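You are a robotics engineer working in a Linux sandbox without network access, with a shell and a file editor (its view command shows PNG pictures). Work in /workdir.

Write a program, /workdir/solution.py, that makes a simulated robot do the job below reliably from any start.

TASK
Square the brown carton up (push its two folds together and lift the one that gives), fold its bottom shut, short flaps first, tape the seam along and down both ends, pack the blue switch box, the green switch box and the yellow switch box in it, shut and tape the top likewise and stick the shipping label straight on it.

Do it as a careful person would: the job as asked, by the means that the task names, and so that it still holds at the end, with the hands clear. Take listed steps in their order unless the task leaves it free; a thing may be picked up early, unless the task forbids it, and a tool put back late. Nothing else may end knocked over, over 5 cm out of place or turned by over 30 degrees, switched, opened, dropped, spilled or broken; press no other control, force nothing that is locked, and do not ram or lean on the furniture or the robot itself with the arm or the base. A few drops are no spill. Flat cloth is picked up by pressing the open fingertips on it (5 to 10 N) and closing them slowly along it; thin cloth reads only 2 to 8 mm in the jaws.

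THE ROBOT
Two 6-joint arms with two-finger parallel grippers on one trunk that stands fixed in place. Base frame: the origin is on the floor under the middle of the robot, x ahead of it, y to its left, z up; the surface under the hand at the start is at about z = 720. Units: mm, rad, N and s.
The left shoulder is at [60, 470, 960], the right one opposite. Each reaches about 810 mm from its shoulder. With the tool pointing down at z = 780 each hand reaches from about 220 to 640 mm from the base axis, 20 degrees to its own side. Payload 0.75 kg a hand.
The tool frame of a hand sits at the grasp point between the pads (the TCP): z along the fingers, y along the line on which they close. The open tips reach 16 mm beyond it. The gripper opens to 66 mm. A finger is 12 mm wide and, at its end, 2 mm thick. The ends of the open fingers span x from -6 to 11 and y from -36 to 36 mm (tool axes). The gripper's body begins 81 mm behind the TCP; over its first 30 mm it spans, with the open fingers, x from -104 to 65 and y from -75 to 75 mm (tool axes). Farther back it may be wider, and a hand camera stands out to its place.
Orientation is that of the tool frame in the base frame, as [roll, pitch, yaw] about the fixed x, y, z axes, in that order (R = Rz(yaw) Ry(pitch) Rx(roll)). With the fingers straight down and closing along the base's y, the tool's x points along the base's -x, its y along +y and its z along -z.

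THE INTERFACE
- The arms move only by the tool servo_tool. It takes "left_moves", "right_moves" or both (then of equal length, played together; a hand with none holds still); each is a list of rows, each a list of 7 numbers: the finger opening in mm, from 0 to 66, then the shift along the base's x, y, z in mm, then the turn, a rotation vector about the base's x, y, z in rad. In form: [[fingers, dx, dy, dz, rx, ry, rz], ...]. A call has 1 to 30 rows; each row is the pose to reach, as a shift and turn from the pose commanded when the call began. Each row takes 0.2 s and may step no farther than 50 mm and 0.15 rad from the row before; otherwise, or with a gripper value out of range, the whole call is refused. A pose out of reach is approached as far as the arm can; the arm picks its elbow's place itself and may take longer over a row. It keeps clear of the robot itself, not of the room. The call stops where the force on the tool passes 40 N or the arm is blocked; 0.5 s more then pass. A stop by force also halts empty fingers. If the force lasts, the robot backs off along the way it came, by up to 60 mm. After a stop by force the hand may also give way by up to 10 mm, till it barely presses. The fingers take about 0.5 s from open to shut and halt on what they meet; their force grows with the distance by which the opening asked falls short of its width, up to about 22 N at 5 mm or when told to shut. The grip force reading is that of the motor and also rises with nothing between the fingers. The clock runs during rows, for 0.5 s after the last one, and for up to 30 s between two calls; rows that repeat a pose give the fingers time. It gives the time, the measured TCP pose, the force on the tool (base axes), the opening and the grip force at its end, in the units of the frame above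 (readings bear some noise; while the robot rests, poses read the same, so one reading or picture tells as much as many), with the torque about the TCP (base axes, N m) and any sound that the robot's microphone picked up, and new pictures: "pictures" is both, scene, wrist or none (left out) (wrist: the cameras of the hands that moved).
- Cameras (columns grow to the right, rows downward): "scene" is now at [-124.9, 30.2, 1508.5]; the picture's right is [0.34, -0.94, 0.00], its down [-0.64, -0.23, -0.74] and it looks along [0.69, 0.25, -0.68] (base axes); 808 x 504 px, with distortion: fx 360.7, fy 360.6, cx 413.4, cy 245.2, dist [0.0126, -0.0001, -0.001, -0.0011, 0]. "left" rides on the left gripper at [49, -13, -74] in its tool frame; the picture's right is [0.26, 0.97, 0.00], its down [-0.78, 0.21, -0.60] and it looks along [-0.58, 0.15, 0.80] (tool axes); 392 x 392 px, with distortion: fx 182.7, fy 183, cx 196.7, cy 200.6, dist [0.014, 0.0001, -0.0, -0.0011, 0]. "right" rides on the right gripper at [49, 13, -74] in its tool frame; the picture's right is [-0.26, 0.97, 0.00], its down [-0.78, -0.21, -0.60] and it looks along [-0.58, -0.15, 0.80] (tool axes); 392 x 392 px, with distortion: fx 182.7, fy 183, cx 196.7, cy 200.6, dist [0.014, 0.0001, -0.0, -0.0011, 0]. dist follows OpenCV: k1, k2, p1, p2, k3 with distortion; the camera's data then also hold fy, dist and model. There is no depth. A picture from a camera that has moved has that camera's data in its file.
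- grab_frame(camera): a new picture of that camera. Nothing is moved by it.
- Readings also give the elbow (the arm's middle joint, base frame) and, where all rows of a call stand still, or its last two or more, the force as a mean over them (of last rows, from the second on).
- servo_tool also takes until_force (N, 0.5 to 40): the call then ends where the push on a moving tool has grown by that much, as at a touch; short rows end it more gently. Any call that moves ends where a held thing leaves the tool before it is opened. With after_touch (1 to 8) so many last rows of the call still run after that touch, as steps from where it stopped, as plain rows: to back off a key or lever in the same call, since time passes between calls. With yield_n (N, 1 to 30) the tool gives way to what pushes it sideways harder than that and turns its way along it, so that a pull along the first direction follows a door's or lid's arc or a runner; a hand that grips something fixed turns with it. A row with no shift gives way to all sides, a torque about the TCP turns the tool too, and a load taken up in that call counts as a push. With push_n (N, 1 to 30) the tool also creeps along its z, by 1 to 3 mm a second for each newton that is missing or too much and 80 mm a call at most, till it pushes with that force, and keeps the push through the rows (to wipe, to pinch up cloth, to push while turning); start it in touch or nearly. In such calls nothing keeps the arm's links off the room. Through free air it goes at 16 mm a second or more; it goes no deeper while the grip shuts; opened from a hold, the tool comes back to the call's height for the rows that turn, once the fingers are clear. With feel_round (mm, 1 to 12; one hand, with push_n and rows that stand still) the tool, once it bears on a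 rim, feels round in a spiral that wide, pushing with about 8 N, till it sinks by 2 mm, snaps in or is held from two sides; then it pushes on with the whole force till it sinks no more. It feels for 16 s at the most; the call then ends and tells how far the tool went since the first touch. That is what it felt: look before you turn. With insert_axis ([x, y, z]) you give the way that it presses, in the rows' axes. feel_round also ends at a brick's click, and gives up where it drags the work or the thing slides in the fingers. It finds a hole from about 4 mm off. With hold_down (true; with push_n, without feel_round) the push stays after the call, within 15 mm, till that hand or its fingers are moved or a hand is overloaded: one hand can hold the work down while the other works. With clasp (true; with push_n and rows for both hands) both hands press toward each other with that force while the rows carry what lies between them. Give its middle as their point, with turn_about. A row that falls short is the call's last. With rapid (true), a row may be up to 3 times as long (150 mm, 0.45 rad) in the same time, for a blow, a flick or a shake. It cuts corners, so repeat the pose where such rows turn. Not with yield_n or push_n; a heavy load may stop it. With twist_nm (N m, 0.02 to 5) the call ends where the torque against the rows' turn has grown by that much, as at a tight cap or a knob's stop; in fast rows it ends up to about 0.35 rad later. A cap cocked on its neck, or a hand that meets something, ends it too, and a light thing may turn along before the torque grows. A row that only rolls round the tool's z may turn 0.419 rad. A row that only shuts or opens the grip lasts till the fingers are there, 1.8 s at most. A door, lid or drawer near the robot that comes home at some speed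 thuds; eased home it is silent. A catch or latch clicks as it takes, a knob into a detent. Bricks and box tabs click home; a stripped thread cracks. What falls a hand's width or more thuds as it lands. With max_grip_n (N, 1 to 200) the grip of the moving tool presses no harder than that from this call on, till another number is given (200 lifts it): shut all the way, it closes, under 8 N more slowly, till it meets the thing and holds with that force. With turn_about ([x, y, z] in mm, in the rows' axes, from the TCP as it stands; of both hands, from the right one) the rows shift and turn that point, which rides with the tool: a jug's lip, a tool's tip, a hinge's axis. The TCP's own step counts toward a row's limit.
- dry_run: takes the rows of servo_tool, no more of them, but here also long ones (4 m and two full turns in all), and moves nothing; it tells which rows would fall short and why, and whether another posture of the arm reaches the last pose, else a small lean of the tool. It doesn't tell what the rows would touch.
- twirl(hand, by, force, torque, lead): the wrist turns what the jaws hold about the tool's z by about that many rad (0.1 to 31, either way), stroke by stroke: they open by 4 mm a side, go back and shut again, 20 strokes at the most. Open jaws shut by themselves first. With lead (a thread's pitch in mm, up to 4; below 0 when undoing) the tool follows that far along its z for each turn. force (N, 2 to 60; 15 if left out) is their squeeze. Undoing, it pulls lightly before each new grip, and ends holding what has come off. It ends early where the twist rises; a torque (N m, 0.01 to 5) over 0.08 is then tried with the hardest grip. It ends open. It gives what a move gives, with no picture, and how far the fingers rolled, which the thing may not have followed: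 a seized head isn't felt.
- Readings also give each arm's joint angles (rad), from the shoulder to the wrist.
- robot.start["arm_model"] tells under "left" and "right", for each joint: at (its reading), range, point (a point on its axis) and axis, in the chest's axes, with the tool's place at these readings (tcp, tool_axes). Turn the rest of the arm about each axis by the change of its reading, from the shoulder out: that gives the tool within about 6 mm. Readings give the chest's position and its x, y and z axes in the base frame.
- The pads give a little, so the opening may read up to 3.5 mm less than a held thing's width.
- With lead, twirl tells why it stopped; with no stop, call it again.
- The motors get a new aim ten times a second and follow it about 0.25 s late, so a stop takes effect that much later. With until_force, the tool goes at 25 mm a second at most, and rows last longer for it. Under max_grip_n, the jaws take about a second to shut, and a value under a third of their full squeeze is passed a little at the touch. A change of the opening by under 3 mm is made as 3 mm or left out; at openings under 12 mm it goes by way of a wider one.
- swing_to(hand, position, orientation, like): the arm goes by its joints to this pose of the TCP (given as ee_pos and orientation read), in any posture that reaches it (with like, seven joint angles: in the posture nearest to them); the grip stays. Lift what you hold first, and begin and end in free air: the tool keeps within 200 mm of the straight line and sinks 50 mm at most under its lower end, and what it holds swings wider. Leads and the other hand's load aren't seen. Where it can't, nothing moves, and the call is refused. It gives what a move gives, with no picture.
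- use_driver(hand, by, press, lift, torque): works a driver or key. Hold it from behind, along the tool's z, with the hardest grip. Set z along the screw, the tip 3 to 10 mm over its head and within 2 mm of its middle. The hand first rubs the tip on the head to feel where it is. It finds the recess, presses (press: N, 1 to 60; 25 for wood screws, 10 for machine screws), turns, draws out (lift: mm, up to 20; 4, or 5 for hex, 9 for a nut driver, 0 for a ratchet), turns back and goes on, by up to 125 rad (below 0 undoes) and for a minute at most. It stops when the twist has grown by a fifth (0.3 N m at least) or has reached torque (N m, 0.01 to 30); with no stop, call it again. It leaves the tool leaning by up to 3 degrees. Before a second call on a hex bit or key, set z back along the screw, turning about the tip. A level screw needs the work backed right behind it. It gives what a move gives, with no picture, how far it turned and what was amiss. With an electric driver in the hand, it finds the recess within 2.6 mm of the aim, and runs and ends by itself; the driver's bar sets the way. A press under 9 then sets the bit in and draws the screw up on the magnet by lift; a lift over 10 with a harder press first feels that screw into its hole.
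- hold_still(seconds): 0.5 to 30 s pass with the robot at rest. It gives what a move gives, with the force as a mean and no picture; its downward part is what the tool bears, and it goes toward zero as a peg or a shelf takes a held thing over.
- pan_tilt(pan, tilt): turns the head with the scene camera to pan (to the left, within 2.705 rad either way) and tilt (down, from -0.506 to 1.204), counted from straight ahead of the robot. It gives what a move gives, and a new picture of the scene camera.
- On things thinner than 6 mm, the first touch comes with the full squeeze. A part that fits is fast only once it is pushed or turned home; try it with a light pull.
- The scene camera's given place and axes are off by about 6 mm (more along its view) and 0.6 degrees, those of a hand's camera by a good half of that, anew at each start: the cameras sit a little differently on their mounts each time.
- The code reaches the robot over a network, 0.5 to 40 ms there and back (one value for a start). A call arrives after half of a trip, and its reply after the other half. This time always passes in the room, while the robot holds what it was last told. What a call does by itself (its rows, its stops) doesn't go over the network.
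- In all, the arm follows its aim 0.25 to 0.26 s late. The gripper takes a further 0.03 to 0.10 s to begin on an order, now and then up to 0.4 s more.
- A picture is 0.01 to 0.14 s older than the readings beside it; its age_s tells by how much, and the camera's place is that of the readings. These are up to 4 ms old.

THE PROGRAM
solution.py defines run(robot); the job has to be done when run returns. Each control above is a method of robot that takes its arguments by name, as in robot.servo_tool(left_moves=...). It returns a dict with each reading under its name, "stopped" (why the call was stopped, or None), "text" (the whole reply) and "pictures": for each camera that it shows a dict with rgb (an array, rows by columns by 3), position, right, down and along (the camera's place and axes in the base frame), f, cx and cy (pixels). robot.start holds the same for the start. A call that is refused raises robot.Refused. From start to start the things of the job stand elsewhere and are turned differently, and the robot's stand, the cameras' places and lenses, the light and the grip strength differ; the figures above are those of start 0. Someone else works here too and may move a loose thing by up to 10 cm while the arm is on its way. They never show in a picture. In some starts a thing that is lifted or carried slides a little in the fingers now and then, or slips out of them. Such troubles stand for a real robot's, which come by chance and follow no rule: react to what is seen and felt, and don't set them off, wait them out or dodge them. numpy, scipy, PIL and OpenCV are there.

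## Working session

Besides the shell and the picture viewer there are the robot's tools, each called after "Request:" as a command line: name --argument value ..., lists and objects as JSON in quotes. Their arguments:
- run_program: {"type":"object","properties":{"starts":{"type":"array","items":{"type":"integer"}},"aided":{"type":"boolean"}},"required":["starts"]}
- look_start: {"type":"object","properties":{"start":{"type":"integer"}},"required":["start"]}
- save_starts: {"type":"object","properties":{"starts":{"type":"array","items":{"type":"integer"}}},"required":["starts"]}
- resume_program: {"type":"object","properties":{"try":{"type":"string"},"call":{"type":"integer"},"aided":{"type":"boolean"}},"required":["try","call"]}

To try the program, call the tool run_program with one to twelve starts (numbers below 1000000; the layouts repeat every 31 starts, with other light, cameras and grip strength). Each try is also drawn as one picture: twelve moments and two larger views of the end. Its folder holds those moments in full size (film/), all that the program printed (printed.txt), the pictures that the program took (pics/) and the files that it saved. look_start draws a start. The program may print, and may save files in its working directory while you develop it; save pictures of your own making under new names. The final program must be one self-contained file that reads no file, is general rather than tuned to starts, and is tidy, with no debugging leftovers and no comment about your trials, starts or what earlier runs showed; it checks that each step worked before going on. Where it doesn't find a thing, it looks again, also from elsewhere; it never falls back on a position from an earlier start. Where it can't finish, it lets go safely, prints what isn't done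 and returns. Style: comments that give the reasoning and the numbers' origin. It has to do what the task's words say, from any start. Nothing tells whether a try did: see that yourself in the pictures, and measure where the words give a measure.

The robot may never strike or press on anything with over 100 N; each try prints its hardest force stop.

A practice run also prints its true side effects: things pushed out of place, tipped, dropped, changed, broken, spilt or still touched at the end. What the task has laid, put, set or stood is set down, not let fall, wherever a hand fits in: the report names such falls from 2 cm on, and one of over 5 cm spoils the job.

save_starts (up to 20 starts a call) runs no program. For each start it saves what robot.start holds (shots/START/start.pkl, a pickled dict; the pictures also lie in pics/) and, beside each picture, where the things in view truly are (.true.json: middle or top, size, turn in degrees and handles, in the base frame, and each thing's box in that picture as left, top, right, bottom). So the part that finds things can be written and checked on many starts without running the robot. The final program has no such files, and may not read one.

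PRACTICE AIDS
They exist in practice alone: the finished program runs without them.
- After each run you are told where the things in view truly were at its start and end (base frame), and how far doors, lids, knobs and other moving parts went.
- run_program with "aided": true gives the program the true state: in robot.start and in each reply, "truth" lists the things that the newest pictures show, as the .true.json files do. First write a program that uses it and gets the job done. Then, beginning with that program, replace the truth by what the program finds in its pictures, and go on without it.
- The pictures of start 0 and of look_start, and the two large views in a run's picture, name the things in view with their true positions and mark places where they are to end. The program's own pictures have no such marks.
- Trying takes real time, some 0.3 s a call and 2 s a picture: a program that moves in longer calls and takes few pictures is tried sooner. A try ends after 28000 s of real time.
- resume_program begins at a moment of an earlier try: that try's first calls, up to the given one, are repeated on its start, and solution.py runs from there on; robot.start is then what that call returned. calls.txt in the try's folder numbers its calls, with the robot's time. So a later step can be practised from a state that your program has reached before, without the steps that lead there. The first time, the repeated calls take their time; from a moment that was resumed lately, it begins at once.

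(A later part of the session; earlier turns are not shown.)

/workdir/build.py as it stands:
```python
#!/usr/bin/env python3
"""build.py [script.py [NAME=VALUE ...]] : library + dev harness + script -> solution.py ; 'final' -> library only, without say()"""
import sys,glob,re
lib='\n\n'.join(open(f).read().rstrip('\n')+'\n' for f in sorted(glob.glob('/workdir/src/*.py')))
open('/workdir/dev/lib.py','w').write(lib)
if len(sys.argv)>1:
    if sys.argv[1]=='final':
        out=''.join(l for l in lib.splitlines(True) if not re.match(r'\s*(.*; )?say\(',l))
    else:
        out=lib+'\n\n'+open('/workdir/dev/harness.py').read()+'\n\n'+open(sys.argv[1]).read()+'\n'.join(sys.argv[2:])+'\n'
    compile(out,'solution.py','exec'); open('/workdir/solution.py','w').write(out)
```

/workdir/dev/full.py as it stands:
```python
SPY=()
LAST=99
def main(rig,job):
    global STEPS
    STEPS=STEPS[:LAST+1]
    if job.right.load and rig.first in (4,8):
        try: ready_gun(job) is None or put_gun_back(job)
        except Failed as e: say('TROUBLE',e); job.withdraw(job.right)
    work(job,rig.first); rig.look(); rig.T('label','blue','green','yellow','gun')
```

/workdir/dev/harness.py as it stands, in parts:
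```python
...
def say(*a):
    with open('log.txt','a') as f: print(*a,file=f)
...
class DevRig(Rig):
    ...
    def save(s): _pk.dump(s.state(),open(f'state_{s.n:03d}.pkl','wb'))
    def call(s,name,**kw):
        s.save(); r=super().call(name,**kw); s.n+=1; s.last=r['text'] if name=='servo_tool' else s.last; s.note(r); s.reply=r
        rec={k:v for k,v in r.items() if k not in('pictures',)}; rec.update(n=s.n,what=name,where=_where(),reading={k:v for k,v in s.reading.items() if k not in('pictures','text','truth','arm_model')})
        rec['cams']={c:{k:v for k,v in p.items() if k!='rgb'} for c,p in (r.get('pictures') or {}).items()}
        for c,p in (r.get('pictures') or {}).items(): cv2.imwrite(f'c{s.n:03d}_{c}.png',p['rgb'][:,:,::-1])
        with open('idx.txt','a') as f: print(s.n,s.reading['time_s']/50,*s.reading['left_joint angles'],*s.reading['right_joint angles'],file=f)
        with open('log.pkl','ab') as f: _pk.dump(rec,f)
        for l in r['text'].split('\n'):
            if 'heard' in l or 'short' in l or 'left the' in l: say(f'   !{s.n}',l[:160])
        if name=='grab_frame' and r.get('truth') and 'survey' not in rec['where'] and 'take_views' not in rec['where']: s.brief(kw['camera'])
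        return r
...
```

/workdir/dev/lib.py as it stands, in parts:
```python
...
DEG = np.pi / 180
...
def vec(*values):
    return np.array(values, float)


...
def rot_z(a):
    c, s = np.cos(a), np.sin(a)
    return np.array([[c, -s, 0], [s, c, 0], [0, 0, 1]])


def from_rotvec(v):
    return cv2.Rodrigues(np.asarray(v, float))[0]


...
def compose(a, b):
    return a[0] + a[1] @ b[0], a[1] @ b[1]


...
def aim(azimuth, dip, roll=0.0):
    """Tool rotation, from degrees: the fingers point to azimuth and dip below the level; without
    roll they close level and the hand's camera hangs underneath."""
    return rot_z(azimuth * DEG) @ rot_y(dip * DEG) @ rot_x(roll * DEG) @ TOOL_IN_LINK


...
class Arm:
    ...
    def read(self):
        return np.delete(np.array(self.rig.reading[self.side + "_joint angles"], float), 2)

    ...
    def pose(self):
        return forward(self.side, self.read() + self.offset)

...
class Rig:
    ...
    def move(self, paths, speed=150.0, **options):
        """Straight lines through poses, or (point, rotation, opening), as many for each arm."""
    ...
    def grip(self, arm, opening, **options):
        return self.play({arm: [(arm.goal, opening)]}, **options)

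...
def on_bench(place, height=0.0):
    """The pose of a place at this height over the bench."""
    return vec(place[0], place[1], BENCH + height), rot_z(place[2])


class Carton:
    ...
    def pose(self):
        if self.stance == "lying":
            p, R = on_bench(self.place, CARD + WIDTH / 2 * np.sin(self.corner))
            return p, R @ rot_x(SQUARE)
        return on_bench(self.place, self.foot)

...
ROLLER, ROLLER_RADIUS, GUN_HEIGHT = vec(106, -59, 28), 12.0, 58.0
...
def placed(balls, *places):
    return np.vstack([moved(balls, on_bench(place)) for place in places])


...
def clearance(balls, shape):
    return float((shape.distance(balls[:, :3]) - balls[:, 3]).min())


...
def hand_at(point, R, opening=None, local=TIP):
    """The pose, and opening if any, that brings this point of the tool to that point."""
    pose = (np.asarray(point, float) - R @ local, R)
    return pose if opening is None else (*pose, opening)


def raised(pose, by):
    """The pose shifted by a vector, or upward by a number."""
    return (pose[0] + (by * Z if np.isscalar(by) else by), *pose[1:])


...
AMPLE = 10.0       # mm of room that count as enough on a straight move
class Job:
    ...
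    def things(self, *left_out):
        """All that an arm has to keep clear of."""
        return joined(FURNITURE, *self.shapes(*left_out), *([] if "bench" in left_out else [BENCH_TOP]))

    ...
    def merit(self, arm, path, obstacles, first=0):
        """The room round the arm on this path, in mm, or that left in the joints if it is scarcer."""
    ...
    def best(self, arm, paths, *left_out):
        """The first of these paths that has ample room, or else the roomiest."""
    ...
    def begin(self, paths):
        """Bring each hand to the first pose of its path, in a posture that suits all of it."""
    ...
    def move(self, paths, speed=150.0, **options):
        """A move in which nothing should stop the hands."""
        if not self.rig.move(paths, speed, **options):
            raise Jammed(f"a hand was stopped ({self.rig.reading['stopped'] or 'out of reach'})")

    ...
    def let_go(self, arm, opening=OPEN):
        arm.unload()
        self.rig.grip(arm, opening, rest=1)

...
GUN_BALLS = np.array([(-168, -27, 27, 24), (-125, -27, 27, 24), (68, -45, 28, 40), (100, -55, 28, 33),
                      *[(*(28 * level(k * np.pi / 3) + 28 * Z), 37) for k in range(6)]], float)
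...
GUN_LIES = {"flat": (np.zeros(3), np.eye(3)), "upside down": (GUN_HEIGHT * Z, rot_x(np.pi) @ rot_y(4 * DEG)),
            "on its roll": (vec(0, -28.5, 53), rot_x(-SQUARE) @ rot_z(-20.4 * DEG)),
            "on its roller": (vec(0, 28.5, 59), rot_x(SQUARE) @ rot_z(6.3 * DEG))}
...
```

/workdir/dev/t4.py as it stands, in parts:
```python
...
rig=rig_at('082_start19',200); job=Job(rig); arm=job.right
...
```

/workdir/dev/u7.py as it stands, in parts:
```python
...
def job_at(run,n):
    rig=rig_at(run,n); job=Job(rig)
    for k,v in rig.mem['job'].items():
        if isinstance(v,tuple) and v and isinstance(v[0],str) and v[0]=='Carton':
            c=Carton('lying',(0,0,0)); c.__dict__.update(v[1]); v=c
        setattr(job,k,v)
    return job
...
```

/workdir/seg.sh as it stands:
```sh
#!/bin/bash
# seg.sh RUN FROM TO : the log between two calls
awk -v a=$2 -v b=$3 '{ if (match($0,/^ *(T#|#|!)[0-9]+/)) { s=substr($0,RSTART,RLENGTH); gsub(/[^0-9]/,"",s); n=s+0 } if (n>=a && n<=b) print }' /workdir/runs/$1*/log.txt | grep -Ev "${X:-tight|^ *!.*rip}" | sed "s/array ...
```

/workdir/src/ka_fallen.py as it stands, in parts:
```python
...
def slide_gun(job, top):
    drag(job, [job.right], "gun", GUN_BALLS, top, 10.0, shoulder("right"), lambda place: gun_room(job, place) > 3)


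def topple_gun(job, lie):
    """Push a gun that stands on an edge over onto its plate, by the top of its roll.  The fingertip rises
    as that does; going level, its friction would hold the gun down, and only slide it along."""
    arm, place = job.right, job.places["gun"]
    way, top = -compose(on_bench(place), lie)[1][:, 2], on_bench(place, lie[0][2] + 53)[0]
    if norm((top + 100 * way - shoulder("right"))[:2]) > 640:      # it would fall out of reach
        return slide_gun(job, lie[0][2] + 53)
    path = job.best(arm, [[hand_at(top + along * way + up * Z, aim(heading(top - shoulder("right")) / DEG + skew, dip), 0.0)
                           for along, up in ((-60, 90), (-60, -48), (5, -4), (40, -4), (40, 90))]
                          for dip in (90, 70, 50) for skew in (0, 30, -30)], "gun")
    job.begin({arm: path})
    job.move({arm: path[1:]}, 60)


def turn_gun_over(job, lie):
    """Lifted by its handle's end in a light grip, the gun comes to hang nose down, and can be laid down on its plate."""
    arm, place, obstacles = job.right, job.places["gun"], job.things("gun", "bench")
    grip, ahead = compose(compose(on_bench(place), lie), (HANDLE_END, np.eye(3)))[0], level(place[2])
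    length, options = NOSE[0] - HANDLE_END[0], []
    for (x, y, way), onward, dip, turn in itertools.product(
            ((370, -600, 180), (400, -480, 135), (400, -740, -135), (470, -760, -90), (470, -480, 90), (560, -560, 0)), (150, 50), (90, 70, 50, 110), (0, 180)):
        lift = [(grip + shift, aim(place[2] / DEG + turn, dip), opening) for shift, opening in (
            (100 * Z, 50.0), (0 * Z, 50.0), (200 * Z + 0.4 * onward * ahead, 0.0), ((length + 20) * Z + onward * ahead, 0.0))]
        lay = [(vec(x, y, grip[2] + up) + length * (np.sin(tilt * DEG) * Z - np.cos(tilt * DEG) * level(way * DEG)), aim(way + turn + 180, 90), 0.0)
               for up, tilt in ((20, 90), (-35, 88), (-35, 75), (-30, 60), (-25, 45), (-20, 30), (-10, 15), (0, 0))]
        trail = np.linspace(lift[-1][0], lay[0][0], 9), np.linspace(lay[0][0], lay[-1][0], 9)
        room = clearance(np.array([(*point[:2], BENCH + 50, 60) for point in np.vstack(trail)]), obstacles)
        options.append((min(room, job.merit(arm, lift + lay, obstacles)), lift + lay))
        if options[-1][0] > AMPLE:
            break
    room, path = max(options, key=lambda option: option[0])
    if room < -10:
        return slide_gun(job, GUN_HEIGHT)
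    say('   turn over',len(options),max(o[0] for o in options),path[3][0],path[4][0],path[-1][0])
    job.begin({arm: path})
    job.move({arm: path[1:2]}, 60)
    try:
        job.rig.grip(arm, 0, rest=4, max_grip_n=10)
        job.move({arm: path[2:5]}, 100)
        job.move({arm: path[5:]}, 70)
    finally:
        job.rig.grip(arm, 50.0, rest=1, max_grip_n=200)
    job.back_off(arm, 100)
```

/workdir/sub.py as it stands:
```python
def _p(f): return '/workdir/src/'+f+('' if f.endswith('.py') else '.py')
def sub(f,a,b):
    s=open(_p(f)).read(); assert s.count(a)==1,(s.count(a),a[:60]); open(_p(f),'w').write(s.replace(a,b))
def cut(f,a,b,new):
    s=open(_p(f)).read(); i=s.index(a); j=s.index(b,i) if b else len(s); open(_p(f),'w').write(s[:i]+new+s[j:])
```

```bash
cd /workdir && cat src/k_tape.py
```

```text
# ----------------------------------------------------------------------------------------------
# Taping.  The tape sticks where the roller presses on the seam, and parts when the gun is drawn off.
# ----------------------------------------------------------------------------------------------
# The hand in the gun's frame: the pads flat on the handle, near the roll so that the weight turns it least.
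GUN_GRIP = (vec(-75, -26.3, 32), aim(0, 90, 180))
GUN_MASS, GUN_CENTRE = 0.42, vec(-31, -17, 28)     # from the motors' torques with the gun in hand
GUN_BALLS = np.array([(-168, -27, 27, 24), (-125, -27, 27, 24), (68, -45, 28, 40), (100, -55, 28, 33),
                      *[(*(28 * level(k * np.pi / 3) + 28 * Z), 37) for k in range(6)]], float)
# What the hand's camera goes by: the core and the handle's ends; its middle is mirrored in the fingers.
GUN_MARKS = (GUN[1], block("pink", (20, 19, 26), (-177, -26.3, 30)), block("red", (16, 19, 26), (-69, -26.3, 30)))
# Lifted flat in a weak grip, the gun droops by up to 55 degrees, so its nose needs this lift to clear the bench.
NOSE, STEEP, CLEAR = vec(110, -60, 0), 55 * DEG, 200.0
# The roller's way: place along the carton, height over the creases, the gun's lean, and newtons
# toward the left and downward.  Tape sticks from 3 N on.  The lean follows the pressing, since a
# twist of 0.8 N m pries a weak grip open.  The soft arm would hang on a corner, so the roller goes
# right past each one before it presses the next face.
END, TOP, TAIL, PRESS = LENGTH / 2 + CARD + ROLLER_RADIUS, CARD / 2 + ROLLER_RADIUS, 42.0, 5.5
COMING = ((END + 45, -10, 54), (END + 35, -TAIL, 72), (END + 8, -TAIL, 72))
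UP_THE_END = ((END, -TAIL, 72, 3, 0), (END, -TAIL, 72, PRESS, 0), (END, -25, 72, PRESS, -1), (END, -2, 72, PRESS, -1),
              (END, TOP + 2, 45, 1.5, 0), (END - 22, TOP + 3, 8, 0, 0), (END - 27, TOP, -5, 1, 6), (0, TOP, -9, 1.5, 6))
DOWN_THE_END = ((-70, TOP, -12, 1.5, 6), (18 - END, TOP, -22, 1.5, 6), (-END - 4, 9, -50, 0, 0), (-END - 4, -5, -74, 0, 0),
                (-END, -7, -74, -3, 0), (-END, -7, -74, -PRESS, 0), (-END, -22, -76, -PRESS, 1), (-END, -TAIL - 4, -76, -PRESS, 1))
LEAVING = ((-END - 25, -TAIL, -76), (-END - 50, 80, -50))
LOWEST_GRIP = 900.0                # the hand hangs 60 mm below this, over the robot's own table


def held_gun(slide=0.0, sink=0.0, droop=0.0, twist=0.0):
    """The gun's pose in the tool's frame.  It can slide between the pads and droop about their
    lower end, and the fingers give to a twist."""
    R = rot_y(-droop) @ rot_z(twist)
    return compose((vec(slide, 0, sink) + 10 * (Z - R @ Z), R), invert(GUN_GRIP))


def hold_gun(arm, *moves):
    p, R = held_gun(*moves)
    arm.point, arm.load = p + R @ ROLLER, (GUN_MASS, p + R @ GUN_CENTRE)
    arm.held = np.vstack([moved(GUN_BALLS, held_gun(droop=droop)) for droop in (0, STEEP / 2, STEEP)])


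def gun_in_hand(job, before=None):
    """How the gun has moved in the right hand, as that hand's camera sees it: held_gun's arguments.
    Its marks are fitted from where it was just before or, failing that, from wherever it best explains the red."""
    arm, camera = job.right, job.rig.look("right")
    pixels = np.argwhere(np.ones(np.array(camera.rgb.shape[1::-1]) // 8)) * 8.0 + 4
    rays, votes = camera.rays(pixels), (2 * camera.sample("pink", pixels) - 1) * (camera.sample("light", pixels) > 30)

    def posed(parts, moves):
        return [part.posed(compose(arm.pose, held_gun(*moves))) for part in parts]

    def explained(moves):
        red, roll = (part.depth(camera.p, rays) for part in posed(GUN_PARTS[1:], moves))
        return votes @ (red < roll) / max(votes.clip(0).sum(), 1)

    def fitted(start):
        return Fit(lambda x: [(camera, part) for part in posed(GUN_MARKS, x)], start, (8, 4, 0.15, 0.07), (40, 28, 20, 15, 15), spacing=3).x

    moves = fitted(np.zeros(4) if before is None else before * (1, 0, 1, 0))
    if before is None or explained(moves) < 0.7:
        guesses = sorted((vec(slide, slide / 5, droop * DEG, twist * DEG) for slide in range(-10, 101, 10)
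                          for droop in range(-16, 97, 8) for twist in (-12, 0, 12)), key=explained)
        best = max([guesses[-1], *map(fitted, guesses[-3:])], key=explained)
        moves = best if explained(best) > explained(moves) + 0.05 else moves
    elif abs(moves[2] - before[2]) < 5 * DEG:
        moves += (before - moves) * (0, 0.7, 0.7, 0)       # one picture is up to 1 cm off across the seam
    say('      gun',moves/(1,1,DEG,DEG),round(explained(moves),2))
    hold_gun(arm, *moves)
    return moves


def gun_grasp(arm, place, grip):
    """The hand's pose on a gun that lies there, turned a little if the wrist would be at its end."""
    grasp = compose(on_bench(place), grip)
    for turn in (0, 3, -3, 6, -6, 9, -9):
        pose = (grasp[0], rot_z(turn * DEG) @ grasp[1])
        if arm.plan([raised(pose, CLEAR), pose])[1] > 0.03:
            return pose
    raise Failed("the tape gun's place is out of reach")


def gun_room(job, place):
    """The room that the hand has in taking a gun from there."""
    with contextlib.suppress(Failed):
        return job.merit(job.right, [(*gun_grasp(job.right, place, GUN_GRIP), 50.0)], job.things("gun", "bench"))
    return -np.inf


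def take_gun(job):
    """Lift the tape gun; False if it has gone, or had to be moved first."""
    arm = job.right
    if "gun" not in job.places and not gun_found(job):
        return False
    place = job.places["gun"]
    if gun_room(job, place) < -10:
        slide_gun(job, GUN_HEIGHT)
        return False
    grasp = gun_grasp(arm, place, GUN_GRIP)
    job.begin({arm: [(*raised(grasp, 120), 50.0), grasp]})
    for height, speed, doubt in ((50, 150, 6), (0, 60, 2)):
        cameras = [job.rig.look(name) for name in ("right", "scene")[:1 + bool(height)]]
        place = Fit(lambda x: [(camera, part.posed(on_bench(x))) for camera in cameras for part in GUN],
                    place, (doubt, doubt, doubt / 80), (16, 10, 6, 4, 3), spacing=5).x
        say('   gun place',place/(1,1,DEG),[round(filled(cameras[0], part.posed(on_bench(place))),2) for part in GUN[:2]])
        if min(filled(cameras[0], part.posed(on_bench(place))) for part in GUN[:2]) < 0.6:
            break
        grasp = gun_grasp(arm, place, GUN_GRIP)
        job.move({arm: [raised(grasp, height)]}, speed)
    else:
        if arm.pose[0][2] < arm.target[0][2] + 7:      # else a finger stands on something
            job.rig.grip(arm, 0, rest=2)
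    if not 15 < arm.width < 27:
        job.let_go(arm, 50.0)
        job.move({arm: [raised(grasp, 120)]})
        del job.places["gun"]
        return False
    if job.gun_home is None:
        job.gun_home = place
    del job.places["gun"]
    hold_gun(arm)
    job.back_off(arm, CLEAR, 80)
    return True


def straighten_gun(job):
    """Undo a droop: with the gun's nose on the bench the hand tips over till it is square to the gun
    again.  So steep, the weight has too little lever to turn it, and it is kept so from then on."""
    arm, paths = job.right, []
    for x, y in ((490, -540), (490, -620), (540, -520), (450, -580)):
        R = rot_z(heading(shoulder("right") - vec(x, y, 0)))
        spot = vec(x, y, BENCH + (rot_y(STEEP) @ (GUN_GRIP[0] - NOSE))[2])
        paths.append([(spot + up * Z, R @ rot_y(tip) @ GUN_GRIP[1])
                      for up, tip in ((35, 0), (0, 0), (0, STEEP), (20, STEEP + 0.17), (80, STEEP + 0.3))])
    path = job.best(arm, paths, "bench")
    job.begin({arm: path})
    job.move({arm: path[1:]}, 110)


def put_gun_back(job):
    """Over its place, the gun is laid down about its nose, however far it droops."""
    arm = job.right
    slide, sink, droop, twist = gun_in_hand(job)
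    down = gun_grasp(arm, job.gun_home, invert(held_gun(slide, sink, 0, twist) if droop < 0.3 else held_gun()))
    job.begin({arm: [raised(down, CLEAR + max(slide, 0)), down]})
    nose, droop = compose(on_bench(job.gun_home), (NOSE, np.eye(3)))[0], gun_in_hand(job)[2] + slide / 100
    axis = level(job.gun_home[2] + SQUARE)
    arc = [(nose + from_rotvec(axis * angle) @ (down[0] - nose), down[1]) for angle in np.linspace(np.clip(droop, 0.1, 1.2), 0.08, 5)]
    # Far off, the hand cannot get over the nose; it then lays the gun down nearer, and slides it home.
    arcs = [[raised(pose, near * unit(shoulder("right") - down[0]) * (1, 1, 0)) for pose in [raised(arc[0], 12)] + arc] for near in (0, 25, 50, 75, 100)]
    job.move({arm: next((arc for arc in arcs if arm.plan(arc)[1] > 0.03), arcs[-1])}, 90)
    job.move({arm: [down]}, 30, rest=1)
    job.let_go(arm, 50.0)
    job.places["gun"] = job.gun_home
    job.back_off(arm, -100 * arm.target[1][:, 2])
    job.note("gun", find_gun(job.rig.look("right")))


def gun_returned(job):
    """One step toward having the gun where it was found; True once it is seen there."""
    job.park(job.left)
    if job.right.load or ("gun" not in job.places or not gun_at_home(job)) and take_gun(job):
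        put_gun_back(job)
    return "gun" in job.places and gun_at_home(job)


def gun_at_home(job):
    off = job.places["gun"] - job.gun_home
    say('   gun home',off[:2],wrap(off[2])/DEG)
    return norm(off[:2]) < 25 and abs(wrap(off[2])) < 15 * DEG


def rolling(carton, moves, x, height, lean, *_):
    """The hand whose gun, having moved so in it, has its roller there."""
    roller, reach = carton.at(x, 0, height)[2], (ROLLER - GUN_GRIP[0])[:2]
    least = heading(reach) - np.arccos(np.clip((LOWEST_GRIP - roller) / norm(reach), -1, 1))
    most = heading(ROLLER) + np.arccos(np.clip((BENCH + 60 - roller) / norm(ROLLER[:2]), -1, 1))     # the roll over the bench
    lean = np.clip(lean * DEG, least, most)
    front = -Z * np.cos(lean) - X * np.sin(lean)
    R = np.column_stack([front, np.cross(-Y, front), -Y])
    return compose(compose(carton.pose, (vec(x, 0, LONG_CREASE + height) - R @ ROLLER, R)), invert(held_gun(*moves)))


def steadying(carton, skew, height=0.0):
    """The left hand, shut, on the back flap beside the tape's way; skewed out of the gun's way."""
    return hand_at(carton.at(-88, 60, CARD / 2 + height), aim(carton.place[2] / DEG - skew, 25), 0.0, TIP_LOWEST)


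def ready_gun(job):
    """Bring the gun before the carton; how it sits in the fingers, or None if it had to be laid down."""
    for attempt in range(4):
        moves = slide, _, droop, twist = gun_in_hand(job)
        if abs(slide) > 12 + 12 * abs(droop) or abs(twist) > 9 * DEG:
            break
        if abs(droop) > 9 * DEG:
            straighten_gun(job)
        elif attempt:
            return moves
        job.begin({job.right: [rolling(job.carton, (), *stage) for stage in COMING + UP_THE_END + DOWN_THE_END + LEAVING]})
    put_gun_back(job)


def run_tape(job, harder):
    """One pass of the gun, with the left hand holding the flaps before and after.  The tape is
    heard to rip off its roll every 20 or 40 mm and to snap where the roller loses the carton, so
    this tells whether it went on in one piece."""
    left, right, sounds = job.left, job.right, job.rig.sounds
    moves = ready_gun(job)
    if moves is None:
        return False
    carton, fit = refit([job.rig.look()], job.carton)
    say('   refit',carton.place/(1,1,DEG),fit.share)
    if fit.share < 0.3:                    # it has been pushed away, or its flaps have come up
        put_gun_back(job)
        job.withdraw(left)
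        shut_flaps(job)
        return False
    job.carton = carton
    middle, R = carton.pose
    job.move({right: [rolling(carton, moves, *stage) for stage in COMING]}, 80)

    def roll(stages):
        nonlocal moves
        heard, off = len(sounds), 0.0
        for x, height, lean, leftward, downward in stages:
            push = R @ vec(-leftward, 0, -downward) * harder     # the left hand pushes back, or the light carton would slide
            job.move({right: [rolling(carton, moves, x + off, height, lean)], left: [left.target]}, 50,
                     push={right: push, left: -0.6 * push * (1, 1, 0) - HOLD * Z})
            if abs(leftward) > 2:      # the fingers give, and the wall is where the roller meets it
                moves = gun_in_hand(job, moves)
                off = np.clip((compose(right.pose, (right.point, np.eye(3)))[0] - middle) @ R[:, 0] - x, -12, 12)
            p,Q=right.pose; say('      ',(x,height,lean),(p+Q@right.point-carton.at(0,0,0))@R,right.force@R,sounds[heard:])
        return sounds[heard:].count("rip") >= 4 and "snap" not in sounds[heard:]

    if not roll(UP_THE_END):
        job.move({right: [raised(right.target, 110)], left: [left.target]}, 100, push={left: -HOLD * Z})
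        return False
    moves = gun_in_hand(job, moves)
    skew = next((skew for skew in (36, 33, 30, 27) if left.plan([left.target, steadying(carton, skew)])[1] > 0.02), 24)
    job.move({left: [holding(carton, -68, 0, 15), steadying(carton, skew, 25), steadying(carton, skew, 6)]}, 100)
    job.move({left: [steadying(carton, skew)]}, 30, push={left: -HOLD * Z}, rest=1)
    whole = roll(DOWN_THE_END)
    job.move({right: [rolling(carton, moves, *stage) for stage in LEAVING], left: [left.target] * 2}, 100, push={left: -HOLD * Z})
    job.back_off(left, 40)
    return whole


def tape_contrast(camera, carton, line):
    """By how much, at the least, the seam's line is more orange or, with its gloss, whiter and brighter
    than the card beside it at these places and heights.  Tape makes that 0.25 or more, bare card under 0.08."""
    points = np.array([[carton.at(x, y, height) for y in (-12, -7, 7, 12, -50, -42, 42, 50)] for x, height in line])
    orange, bright = (np.median(v[:, :4], 1) - np.median(v[:, 4:], 1)
                      for v in (camera.at("hue", points).sum(-1), np.log(camera.at("light", points) + 8)))
    contrast = np.abs(orange) + 2 * np.maximum(bright, 0)
    say('   tape',camera.name,np.round(100*contrast).astype(int))
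    return contrast.min()


def taped(job):
    """Does the head see tape all along the seam, and each hand down its end of the carton?"""
    job.park()
    carton = job.find_carton()
    contrasts = [tape_contrast(job.rig.look(), carton, [(x, CARD / 2) for x in range(-100, 101, 20)])]
    for arm in job.rig.arms:
        s = -SIDE[arm.side]
        job.begin({arm: job.best(arm, [
            [hand_at(carton.at(s * (LENGTH / 2 + out), -4 * s * skew, 130), aim(carton.place[2] / DEG + 90 + 90 * s - skew, dip), OPEN, CAMERA_AT)]
            for out, dip in ((160, 60), (120, 70)) for skew in (0, 12, -12, 25, -25)])})
        contrasts.append(tape_contrast(job.rig.look(arm.side), carton, [(s * (LENGTH / 2 + CARD), -down) for down in (8, 16, 24, 32)]))
        job.park(arm)
    return min(contrasts) > 0.14
```

```bash
cd /workdir && sed -n 43,53p dev/harness.py && sed -n 84,89p dev/harness.py && cat > e.py <<'EOF'
from sub import *
cut('ka_fallen.py', 'def topple_gun(job, lie):', 'def turn_gun_over(job, lie):', '''def topple_gun(job, lie):
    """Take a gun that stands on an edge by its handle, and tip it till it falls onto its plate: from 30
    degrees on, by its centre of mass.  A push would only slide it along, on its smooth roller."""
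    arm, place = job.right, job.places["gun"]
    p, R = compose(on_bench(place), lie)
    way, handle = -R[:, 2], p + R @ vec(-135, -26.3, 30) - 6 * Z
    edge = on_bench(place)[0] + GUN_HEIGHT / 2 * way

    def tipped(pose, angle, opening):
        turn = from_rotvec(np.cross(Z, way) * angle * DEG)
        return (edge + turn @ (pose[0] - edge) + angle / 15 * Z, turn @ pose[1], opening)

    paths = []
    for angle, (turn, dip) in itertools.product((55, 45), ((0, 90), (0, 70), (180, 90), (0, 50), (180, 110), (180, 75))):
        grasp = hand_at(handle, aim(place[2] / DEG + turn, dip), 56.0)
        lain = tipped(grasp, angle, 56.0)
        paths.append([raised(grasp, 110), grasp, *(tipped(grasp, k * angle, 0.0) for k in (0.33, 0.67, 1)),
                      raised(lain, -50 * lain[1][:, 2]), raised(lain, 70 * Z - 60 * lain[1][:, 2])])
    path = job.best(arm, paths, "gun", "bench")
    say('   topple',[round(job.merit(arm,q,job.things("gun","bench"))) if job.merit(arm,q,job.things("gun","bench"))>-999 else None for q in paths])
    if job.merit(arm, path, job.things("gun", "bench")) < -10:
        return slide_gun(job, lie[0][2] + 53)
    job.begin({arm: path})
    job.move({arm: path[1:2]}, 60)
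    job.rig.grip(arm, 0, rest=2)
    job.move({arm: path[2:5]}, 60)
    job.let_go(arm, 56.0)
    job.move({arm: path[5:]}, 80)


''')
EOF
python3 e.py && python3 - <<'EOF'
s=open('/workdir/dev/harness.py').read()
if 'MAXCALL' not in s:
    s=s.replace("    def call(s,name,**kw):\n","    def call(s,name,**kw):\n        if s.n>=MAXCALL: raise SystemExit('MAXCALL')\n",1)
    s='MAXCALL=1000\n'+s
    open('/workdir/dev/harness.py','w').write(s)
EOF
sed -n 80,92p dev/harness.py
```

```text
    def call(s,name,**kw):
        s.save(); r=super().call(name,**kw); s.n+=1; s.last=r['text'] if name=='servo_tool' else s.last; s.note(r); s.reply=r
        rec={k:v for k,v in r.items() if k not in('pictures',)}; rec.update(n=s.n,what=name,where=_where(),reading={k:v for k,v in s.reading.items() if k not in('pictures','text','truth','arm_model')})
        rec['cams']={c:{k:v for k,v in p.items() if k!='rgb'} for c,p in (r.get('pictures') or {}).items()}
        for c,p in (r.get('pictures') or {}).items(): cv2.imwrite(f'c{s.n:03d}_{c}.png',p['rgb'][:,:,::-1])
        with open('idx.txt','a') as f: print(s.n,s.reading['time_s']/50,*s.reading['left_joint angles'],*s.reading['right_joint angles'],file=f)
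        with open('log.pkl','ab') as f: _pk.dump(rec,f)
        for l in r['text'].split('\n'):
            if 'heard' in l or 'short' in l or 'left the' in l: say(f'   !{s.n}',l[:160])
        if name=='grab_frame' and r.get('truth') and 'survey' not in rec['where'] and 'take_views' not in rec['where']: s.brief(kw['camera'])
        return r
def run(robot):
    rig=DevRig(robot)
    try: main(rig,rig.job)
    except Exception:
        say('\n'.join(l.replace('  File ','').split('solution.py')[-1] for l in _tb.format_exc().split('\n')[3:] if l[:4]!='    '))
    rig.save(); say('calls',rig.n,'sim',round(rig.reading['time_s']),'real',round(_time.time()-rig.t0),'cpu',round(_time.process_time()))
        for k,t in sorted(s.truth.items()):
            if any(n in k for n in names): say('     ',k,t['n'],t.get('centre'),t.get('yaw'),t.get('tilt'))
SPY=(); ROOM=-3
_fc=find_carton
def find_carton(*a,**k):
    f=_fc(*a,**k); say('     found',None if f is None else f'{f.stance} {f.place/(1,1,DEG)} corner {f.corner/DEG:.0f} flaps {np.round(f.flaps[:4]/DEG)} share {f.share:.2f}'); return f
def run(robot):
    rig=DevRig(robot)
    try: main(rig,rig.job)
    except Exception:
        say('\n'.join(l.replace('  File ','').split('solution.py')[-1] for l in _tb.format_exc().split('\n')[3:] if l[:4]!='    '))
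    rig.save(); say('calls',rig.n,'sim',round(rig.reading['time_s']),'real',round(_time.time()-rig.t0),'cpu',round(_time.process_time()))
def qs(goals): say('   q',*[f"{a.side[0]}{np.round(inverse(a.side,*g[:2],a.goal),2).tolist() if inverse(a.side,*g[:2],a.goal) is not None else None}" for a,g in goals.items()])
```

```bash
cd /workdir && sed -i "s/raise SystemExit('MAXCALL')/raise RuntimeError('MAXCALL')/" dev/harness.py && python3 build.py && cd dev && cat u7.py | head -20 && cat > t9.py <<'EOF'
from u7 import *
import lib
job=job_at('106_start158',192)
class Stop(Exception): pass
def begin(paths): raise Stop
job.begin=begin
lib.say=lambda *a: out.append(a)
lib.slide_gun=lambda *a: out.append(('slide',))
for lie in ('on its roller','on its roll'):
  for xy in ((460,-716),(430,-560),(560,-600)):
    row=[]
    for yaw in range(-180,180,30):
        out=[]; job.places['gun']=vec(*xy,yaw*DEG)
        try: lib.topple_gun(job,lib.GUN_LIES[lie])
        except Stop: pass
        v=[m for m in out[0][1] if m is not None]
        row.append(max(v) if v else None)
    print(lie,xy,row)
EOF
python3 t9.py
```

```text
from load import *
import lib
def job_at(run,n):
    rig=rig_at(run,n); job=Job(rig)
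    for k,v in rig.mem['job'].items():
        if isinstance(v,tuple) and v and isinstance(v[0],str) and v[0]=='Carton':
            c=Carton('lying',(0,0,0)); c.__dict__.update(v[1]); v=c
        setattr(job,k,v)
    return job
if __name__=='__main__':
    job=job_at('099_start129',46)
    print({k:v/(1,1,DEG) for k,v in job.places.items()}, job.carton.place/(1,1,DEG))
    for k,t in job.rig.truth.items(): print(k,t.get('centre'),t.get('yaw'))
    start=job.carton.place
    things = {name: bulk_of(name, place) for name, place in job.places.items()}
    print({name: clearance(placed(FLAT_PRINT, start), shape) for name, shape in things.items()})
    goal=vec(348,-244,-90*DEG)
    print({name: clearance(placed(FLAT_PRINT, *between(start,goal)), shape) for name, shape in things.items()})
    cam=cam_at('099_start129',46)
    im=overlay(cam,list(things.values())+[job.carton.shape()],2)
on its roller (460, -716) [None, None, None, 7, 27, 27, 22, 8, 12, 19, 22, 3]
on its roller (430, -560) [22, 10, 3, 2, 0, -11, 19, 2, 1, 36, 35, 27]
on its roller (560, -600) [None, None, None, None, -12, 28, 31, 21, 23, 14, 10, 2]
on its roll (460, -716) [23, 22, 30, 37, 11, 23, 19, None, None, None, None, 5]
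on its roll (430, -560) [10, -8, -35, -5, 1, 2, 18, 22, None, None, 6, 20]
on its roll (560, -600) [None, -1, 7, 17, 22, 33, 32, 17, None, None, None, None]
```

```bash
cd /workdir && cat > e.py <<'EOF'
from sub import *
cut('ka_fallen.py', 'def topple_gun(job, lie):', 'def turn_gun_over(job, lie):', '''def topple_gun(job, lie):
    """Take a gun that stands on an edge by its handle, swivel it as the arm needs, and tip it till it falls
    onto its plate: from 30 degrees on, by its centre of mass.  A push only slides it along on its roller."""
    arm, place, obstacles = job.right, job.places["gun"], job.things("gun", "bench")
    p, R = compose(on_bench(place), lie)
    way, handle = -R[:, 2], p + R @ vec(-135, -26.3, 30) - 6 * Z
    edge, options = on_bench(place)[0] + GUN_HEIGHT / 2 * way, []
    for swivel, (turn, dip) in itertools.product((0, 45, -45, 90, -90), ((0, 90), (0, 70), (180, 90), (0, 50), (180, 110), (180, 75))):
        grasp = hand_at(handle, aim(place[2] / DEG + turn, dip), 56.0)
        path = [raised(grasp, 110), grasp]
        for share, tilt in ((0.5, 5), (1, 10), (1, 32), (1, 55)):
            R = rot_z(share * swivel * DEG) @ from_rotvec(np.cross(Z, way) * tilt * DEG)
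            path.append((edge + R @ (grasp[0] - edge) + 4 * Z, R @ grasp[1], 0.0))
        path += [(path[-1][0] - 55 * path[-1][1][:, 2] + up * Z, path[-1][1], 56.0) for up in (0, 70)]
        lain = vec(*(edge + 50 * rot_z(swivel * DEG) @ way)[:2], place[2] + swivel * DEG)
        options.append((min(job.merit(arm, path, obstacles), clearance(placed(GUN_BALLS, lain), obstacles) + 10), path))
        if options[-1][0] > AMPLE:
            break
    room, path = max(options, key=lambda option: option[0])
    say('   topple',len(options),room)
    if room < -10:
        return slide_gun(job, lie[0][2] + 53)
    job.begin({arm: path})
    job.move({arm: path[1:2]}, 60)
    job.rig.grip(arm, 0, rest=2)
    job.move({arm: path[2:6]}, 70)
    job.let_go(arm, 56.0)
    job.move({arm: path[6:]}, 80)


''')
EOF
python3 e.py && python3 build.py && cd dev && python3 - <<'EOF'
s=open('t9.py').read()
s=s.replace("""        v=[m for m in out[0][1] if m is not None]
        row.append(max(v) if v else None)""","""        row.append(f'{out[0][1]}:{out[0][2]:.0f}')""")
open('t9.py','w').write(s)
EOF
python3 t9.py; cd ..; python3 build.py dev/full.py LAST=4 MAXCALL=225
```

```text
on its roller (460, -716) ['30:15', '19:17', '10:17', '7:29', '1:13', '1:27', '1:24', '8:25', '9:24', '3:19', '6:19', '30:3']
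on its roller (430, -560) ['6:13', '18:18', '27:13', '19:12', '19:13', '7:13', '30:1', '20:19', '8:26', '2:10', '3:35', '3:19']
on its roller (560, -600) ['30:-inf', '30:-inf', '30:9', '19:18', '7:16', '1:17', '7:11', '1:13', '2:22', '3:14', '6:10', '30:2']
on its roll (460, -716) ['6:23', '3:22', '2:18', '1:11', '14:17', '13:19', '2:16', '13:26', '16:13', '24:14', '24:15', '12:20']
on its roll (430, -560) ['30:6', '15:12', '30:21', '30:-4', '19:10', '7:13', '1:18', '2:14', '13:24', '16:13', '12:11', '6:11']
on its roll (560, -600) ['30:-inf', '30:-1', '12:14', '6:17', '1:19', '1:33', '1:21', '13:32', '14:15', '25:17', '30:-inf', '30:-inf']
```

Request:
resume_program --try "106_start158" --call 192 --aided true

```text
start 158: the program ran to its end; ended at 444 s after 33 calls; force stops 0; side effects: ship carton back bottom is still touched; ship carton front bottom is still touched; ship gun is still touched; picture: runs/109_start158/film.png
truly, at the start (base frame, mm): brown carton middle [378.0, -200.0, 722.0], turned -90.0 degrees; blue switch box middle [373.0, -35.0, 743.0], turned 2.0 degrees; brown carton inside top [333.0, -200.0, 803.0], turned -90.0 degrees; green switch box middle [379.0, 51.0, 743.0], turned -1.0 degrees; yellow switch box middle [345.0, 143.0, 743.0], turned 27.0 degrees; shipping label middle [533.0, 50.0, 795.0], turned -90.0 degrees; brown carton left wall middle [378.0, -170.0, 728.0], turned to 2.0 degrees (shut 90.0, open 0.0); brown carton left bottom flap middle [291.0, -170.0, 728.0], turned to 0.0 degrees (shut 90.0, open 0.0); brown carton front bottom flap middle [287.0, -200.0, 722.0], turned to 0.0 degrees (shut 90.0, open 0.0); brown carton left top flap middle [466.0, -170.0, 728.0], turned to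 0.0 degrees (shut 90.0, open 0.0); brown carton front top flap middle [469.0, -200.0, 722.0], turned to 0.0 degrees (shut 90.0, open 0.0); brown carton back wall middle [378.0, -360.0, 731.0], turned to 178.0 degrees (shut 90.0, open 0.0); brown carton back bottom flap middle [287.0, -360.0, 731.0], turned to 0.0 degrees (shut 90.0, open 0.0); brown carton back top flap middle [469.0, -360.0, 731.0], turned to 0.0 degrees (shut 90.0, open 0.0); label feeder middle [559.0, 50.0, 757.0], turned -90.0 degrees
truly, at the end (base frame, mm): brown carton middle [335.0, -242.0, 851.0], turned -67.0 degrees; blue switch box middle [592.0, -361.0, 743.0], turned 71.0 degrees; brown carton inside top [411.0, -210.0, 896.0], turned -67.0 degrees; green switch box middle [379.0, 51.0, 743.0], turned -1.0 degrees; yellow switch box middle [345.0, 143.0, 743.0], turned 27.0 degrees; shipping label middle [533.0, 50.0, 795.0], turned -90.0 degrees; brown carton left bottom flap middle [383.0, -142.0, 898.0], turned to 89.7 degrees (shut 90.0, open 0.0); red tape gun middle [541.0, -488.0, 1001.0], turned 112.0 degrees; brown carton left wall middle [366.0, -105.0, 851.0], turned to 91.4 degrees (shut 90.0, open 0.0); brown carton back bottom flap middle [447.0, -190.0, 902.0], turned to 89.7 degrees (shut 90.0, open 0.0); brown carton front bottom flap middle [373.0, -226.0, 902.0], turned to 89.6 degrees (shut 90.0, open 0.0); brown carton right bottom flap middle [437.0, -274.0, 898.0], turned to 89.7 degrees (shut 90.0, open 0.0); brown carton left top flap middle [366.0, -105.0, 764.0], turned to 0.0 degrees (shut 90.0, open 0.0); brown carton front top flap middle [336.0, -241.0, 760.0], turned to 1.3 degrees (shut 90.0, open 0.0); brown carton right wall middle [454.0, -311.0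, 851.0], turned to 91.4 degrees (shut 90.0, open 0.0); label feeder middle [559.0, 50.0, 757.0], turned -90.0 degrees
truly, parts that move: brown carton left wall turns from 90 (shut) to 0 (open) degrees: 2 at the start, 2 to 91.5 on the way, 91.4 at the end; brown carton left bottom flap turns from 90 (shut) to 0 (open) degrees: 0 at the start, 0 to 89.7 on the way, 89.7 at the end; brown carton front bottom flap turns from 90 (shut) to 0 (open) degrees: 0 at the start, 0 to 89.6 on the way, 89.6 at the end; brown carton left top flap turns from 90 (shut) to 0 (open) degrees: 0 at the start, 0 to 0 on the way, 0 at the end; brown carton front top flap turns from 90 (shut) to 0 (open) degrees: 0 at the start, 0 to 1.4 on the way, 1.3 at the end; brown carton back wall turns from 90 (shut) to 0 (open) degrees: 178 at the start, 88.5 to 178 on the way, 88.6 at the end; brown carton back bottom flap turns from 90 (shut) to 0 (open) degrees: 0 at the start, 0 to 89.7 on the way, 89.7 at the end; brown carton back top flap turns from 90 (shut) to 0 (open) degrees: 0 at the start, 0 to 0 on the way, 0 at the end
```

```bash
cd /workdir && ./seg.sh 109_start158 192 230 | grep -v "^ T#" | grep -v "^ lie$" | cut -c1-170 | head -50
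```

```text
 lie flat: 4389 [ 476. -720. 336.] upside down: 4870 [ 460. -720. 0.] on its roll: 5181 [ 476. -720. 348.] on its roller: 12584 [ 468. -704. 0.]
 lie flat: 3643 [ 490. -728. 336.] upside down: 3128 [ 490. -696. 12.] on its roll: 3512 [ 490. -752. 336.] on its roller: 8169 [ 490. -728. 348.]
#197 un_found.begin R 352 -660 960 e 1 -1 5 a1 F -3 1 0 w66 | 
 lie flat: 5181 [ 468. -704. -16.] upside down: 8708 [ 464. -712. 4.] on its roll: 12462 [ 464. -720. -12.] on its roller: 24699 [ 460. -716. -8.]
 topple 1 25.01806550233381
#200 pple_gun.begin R 332 -700 847 e 2 -1 5 a1 F 2 -2 -1 w56 | 
#201 und.topple_gun R 329 -699 737 e -0 -1 5 a1 F -1 0 1 w56 | 
#202 und.topple_gun R 331 -700 737 e 1 -1 4 a1 F -2 1 4 w34 | 
#203 und.topple_gun R 334 -677 759 e 1 -0 3 a2 F -2 -0 -0 w34 | 
#204 ple_gun.let_go R 336 -677 760 e 3 -1 5 a1 F -2 1 2 w56 | 
#205 und.topple_gun R 338 -631 861 e -1 1 4 a1 F 0 0 -3 w56 | 
 lie flat: 18440 [ 476. -664. 0.] upside down: 8151 [ 468. -648. 36.] on its roll: 11631 [ 476. -664. 12.] on its roller: 10030 [ 468. -648. 24.]
 lie flat: 17035 [ 468. -650. 0.] upside down: 8167 [ 468. -650. 36.] on its roll: 10825 [ 460. -650. 12.] on its roller: 11728 [ 460. -642. 24.]
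 lie flat: 14970 [ 490. -664. 0.] upside down: 6857 [ 490. -672. 24.] on its roll: 8996 [ 490. -664. 12.] on its roller: 5108 [ 490. -648. 24.]
 lie flat: 12130 [ 490. -650. 0.] upside down: 6189 [ 490. -642. 36.] on its roll: 4701 [ 490. -650. 12.] on its roller: 5849 [ 490. -642. 24.]
#210 un_found.begin R 356 -627 960 e 2 -1 5 a1 F -3 2 -0 w66 | 
 lie flat: 35272 [ 468. -652. 4.] upside down: 10966 [ 468. -664. 20.] on its roll: 20043 [ 464. -652. 16.] on its roller: 17337 [ 464. -648. 20.]
#213 take_gun.begin R 399 -683 859 e 1 -0 3 a1 F 1 -1 1 w50 | 
 gun place [ 466. -652.5 3.7] [1.0, 1.0]
#216 epeat.take_gun R 397 -684 790 e 1 -0 4 a1 F 0 0 2 w50 | 
 gun place [ 466.3 -653.2 3.5] [1.0, 1.0]
#218 epeat.take_gun R 396 -683 740 e 0 1 4 a1 F -0 0 1 w50 | 
#219 epeat.take_gun R 397 -684 740 e 1 0 4 a1 F -1 1 1 w22 | 
#220 e_gun.back_off R 399 -684 942 e 3 -0 5 a1 F 2 -1 -6 w22 | 
#221 pass.hold_down L 385 -146 910 e -2 2 1 a0 F 2 -3 7 w66 | 
 gun [-2.4 4.8 2.6 -0.6] 0.86
 !223 right hand out of reach, approached as far as the arm can: row 13 (row 13: the arm can't take that pose from this posture; short by 14.0 mm and 
#223 begin.travel R 555 -720 982 e 0 0 0 a0 F -0 0 -2 w22 | 
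", line 2729, in main
", line 2613, in work
", line 2581, in tape_seam
", line 2482, in repeat
", line 2577, in one_pass
", line 1725, in run_tape
", line 1716, in ready_gun
", line 1150, in begin
", line 977, in travel
", line 346, in swing
", line 2688, in play
", line 281, in play
", line 2671, in call
RuntimeError: MAXCALL

calls 225 sim 444 real 160 cpu 33
```

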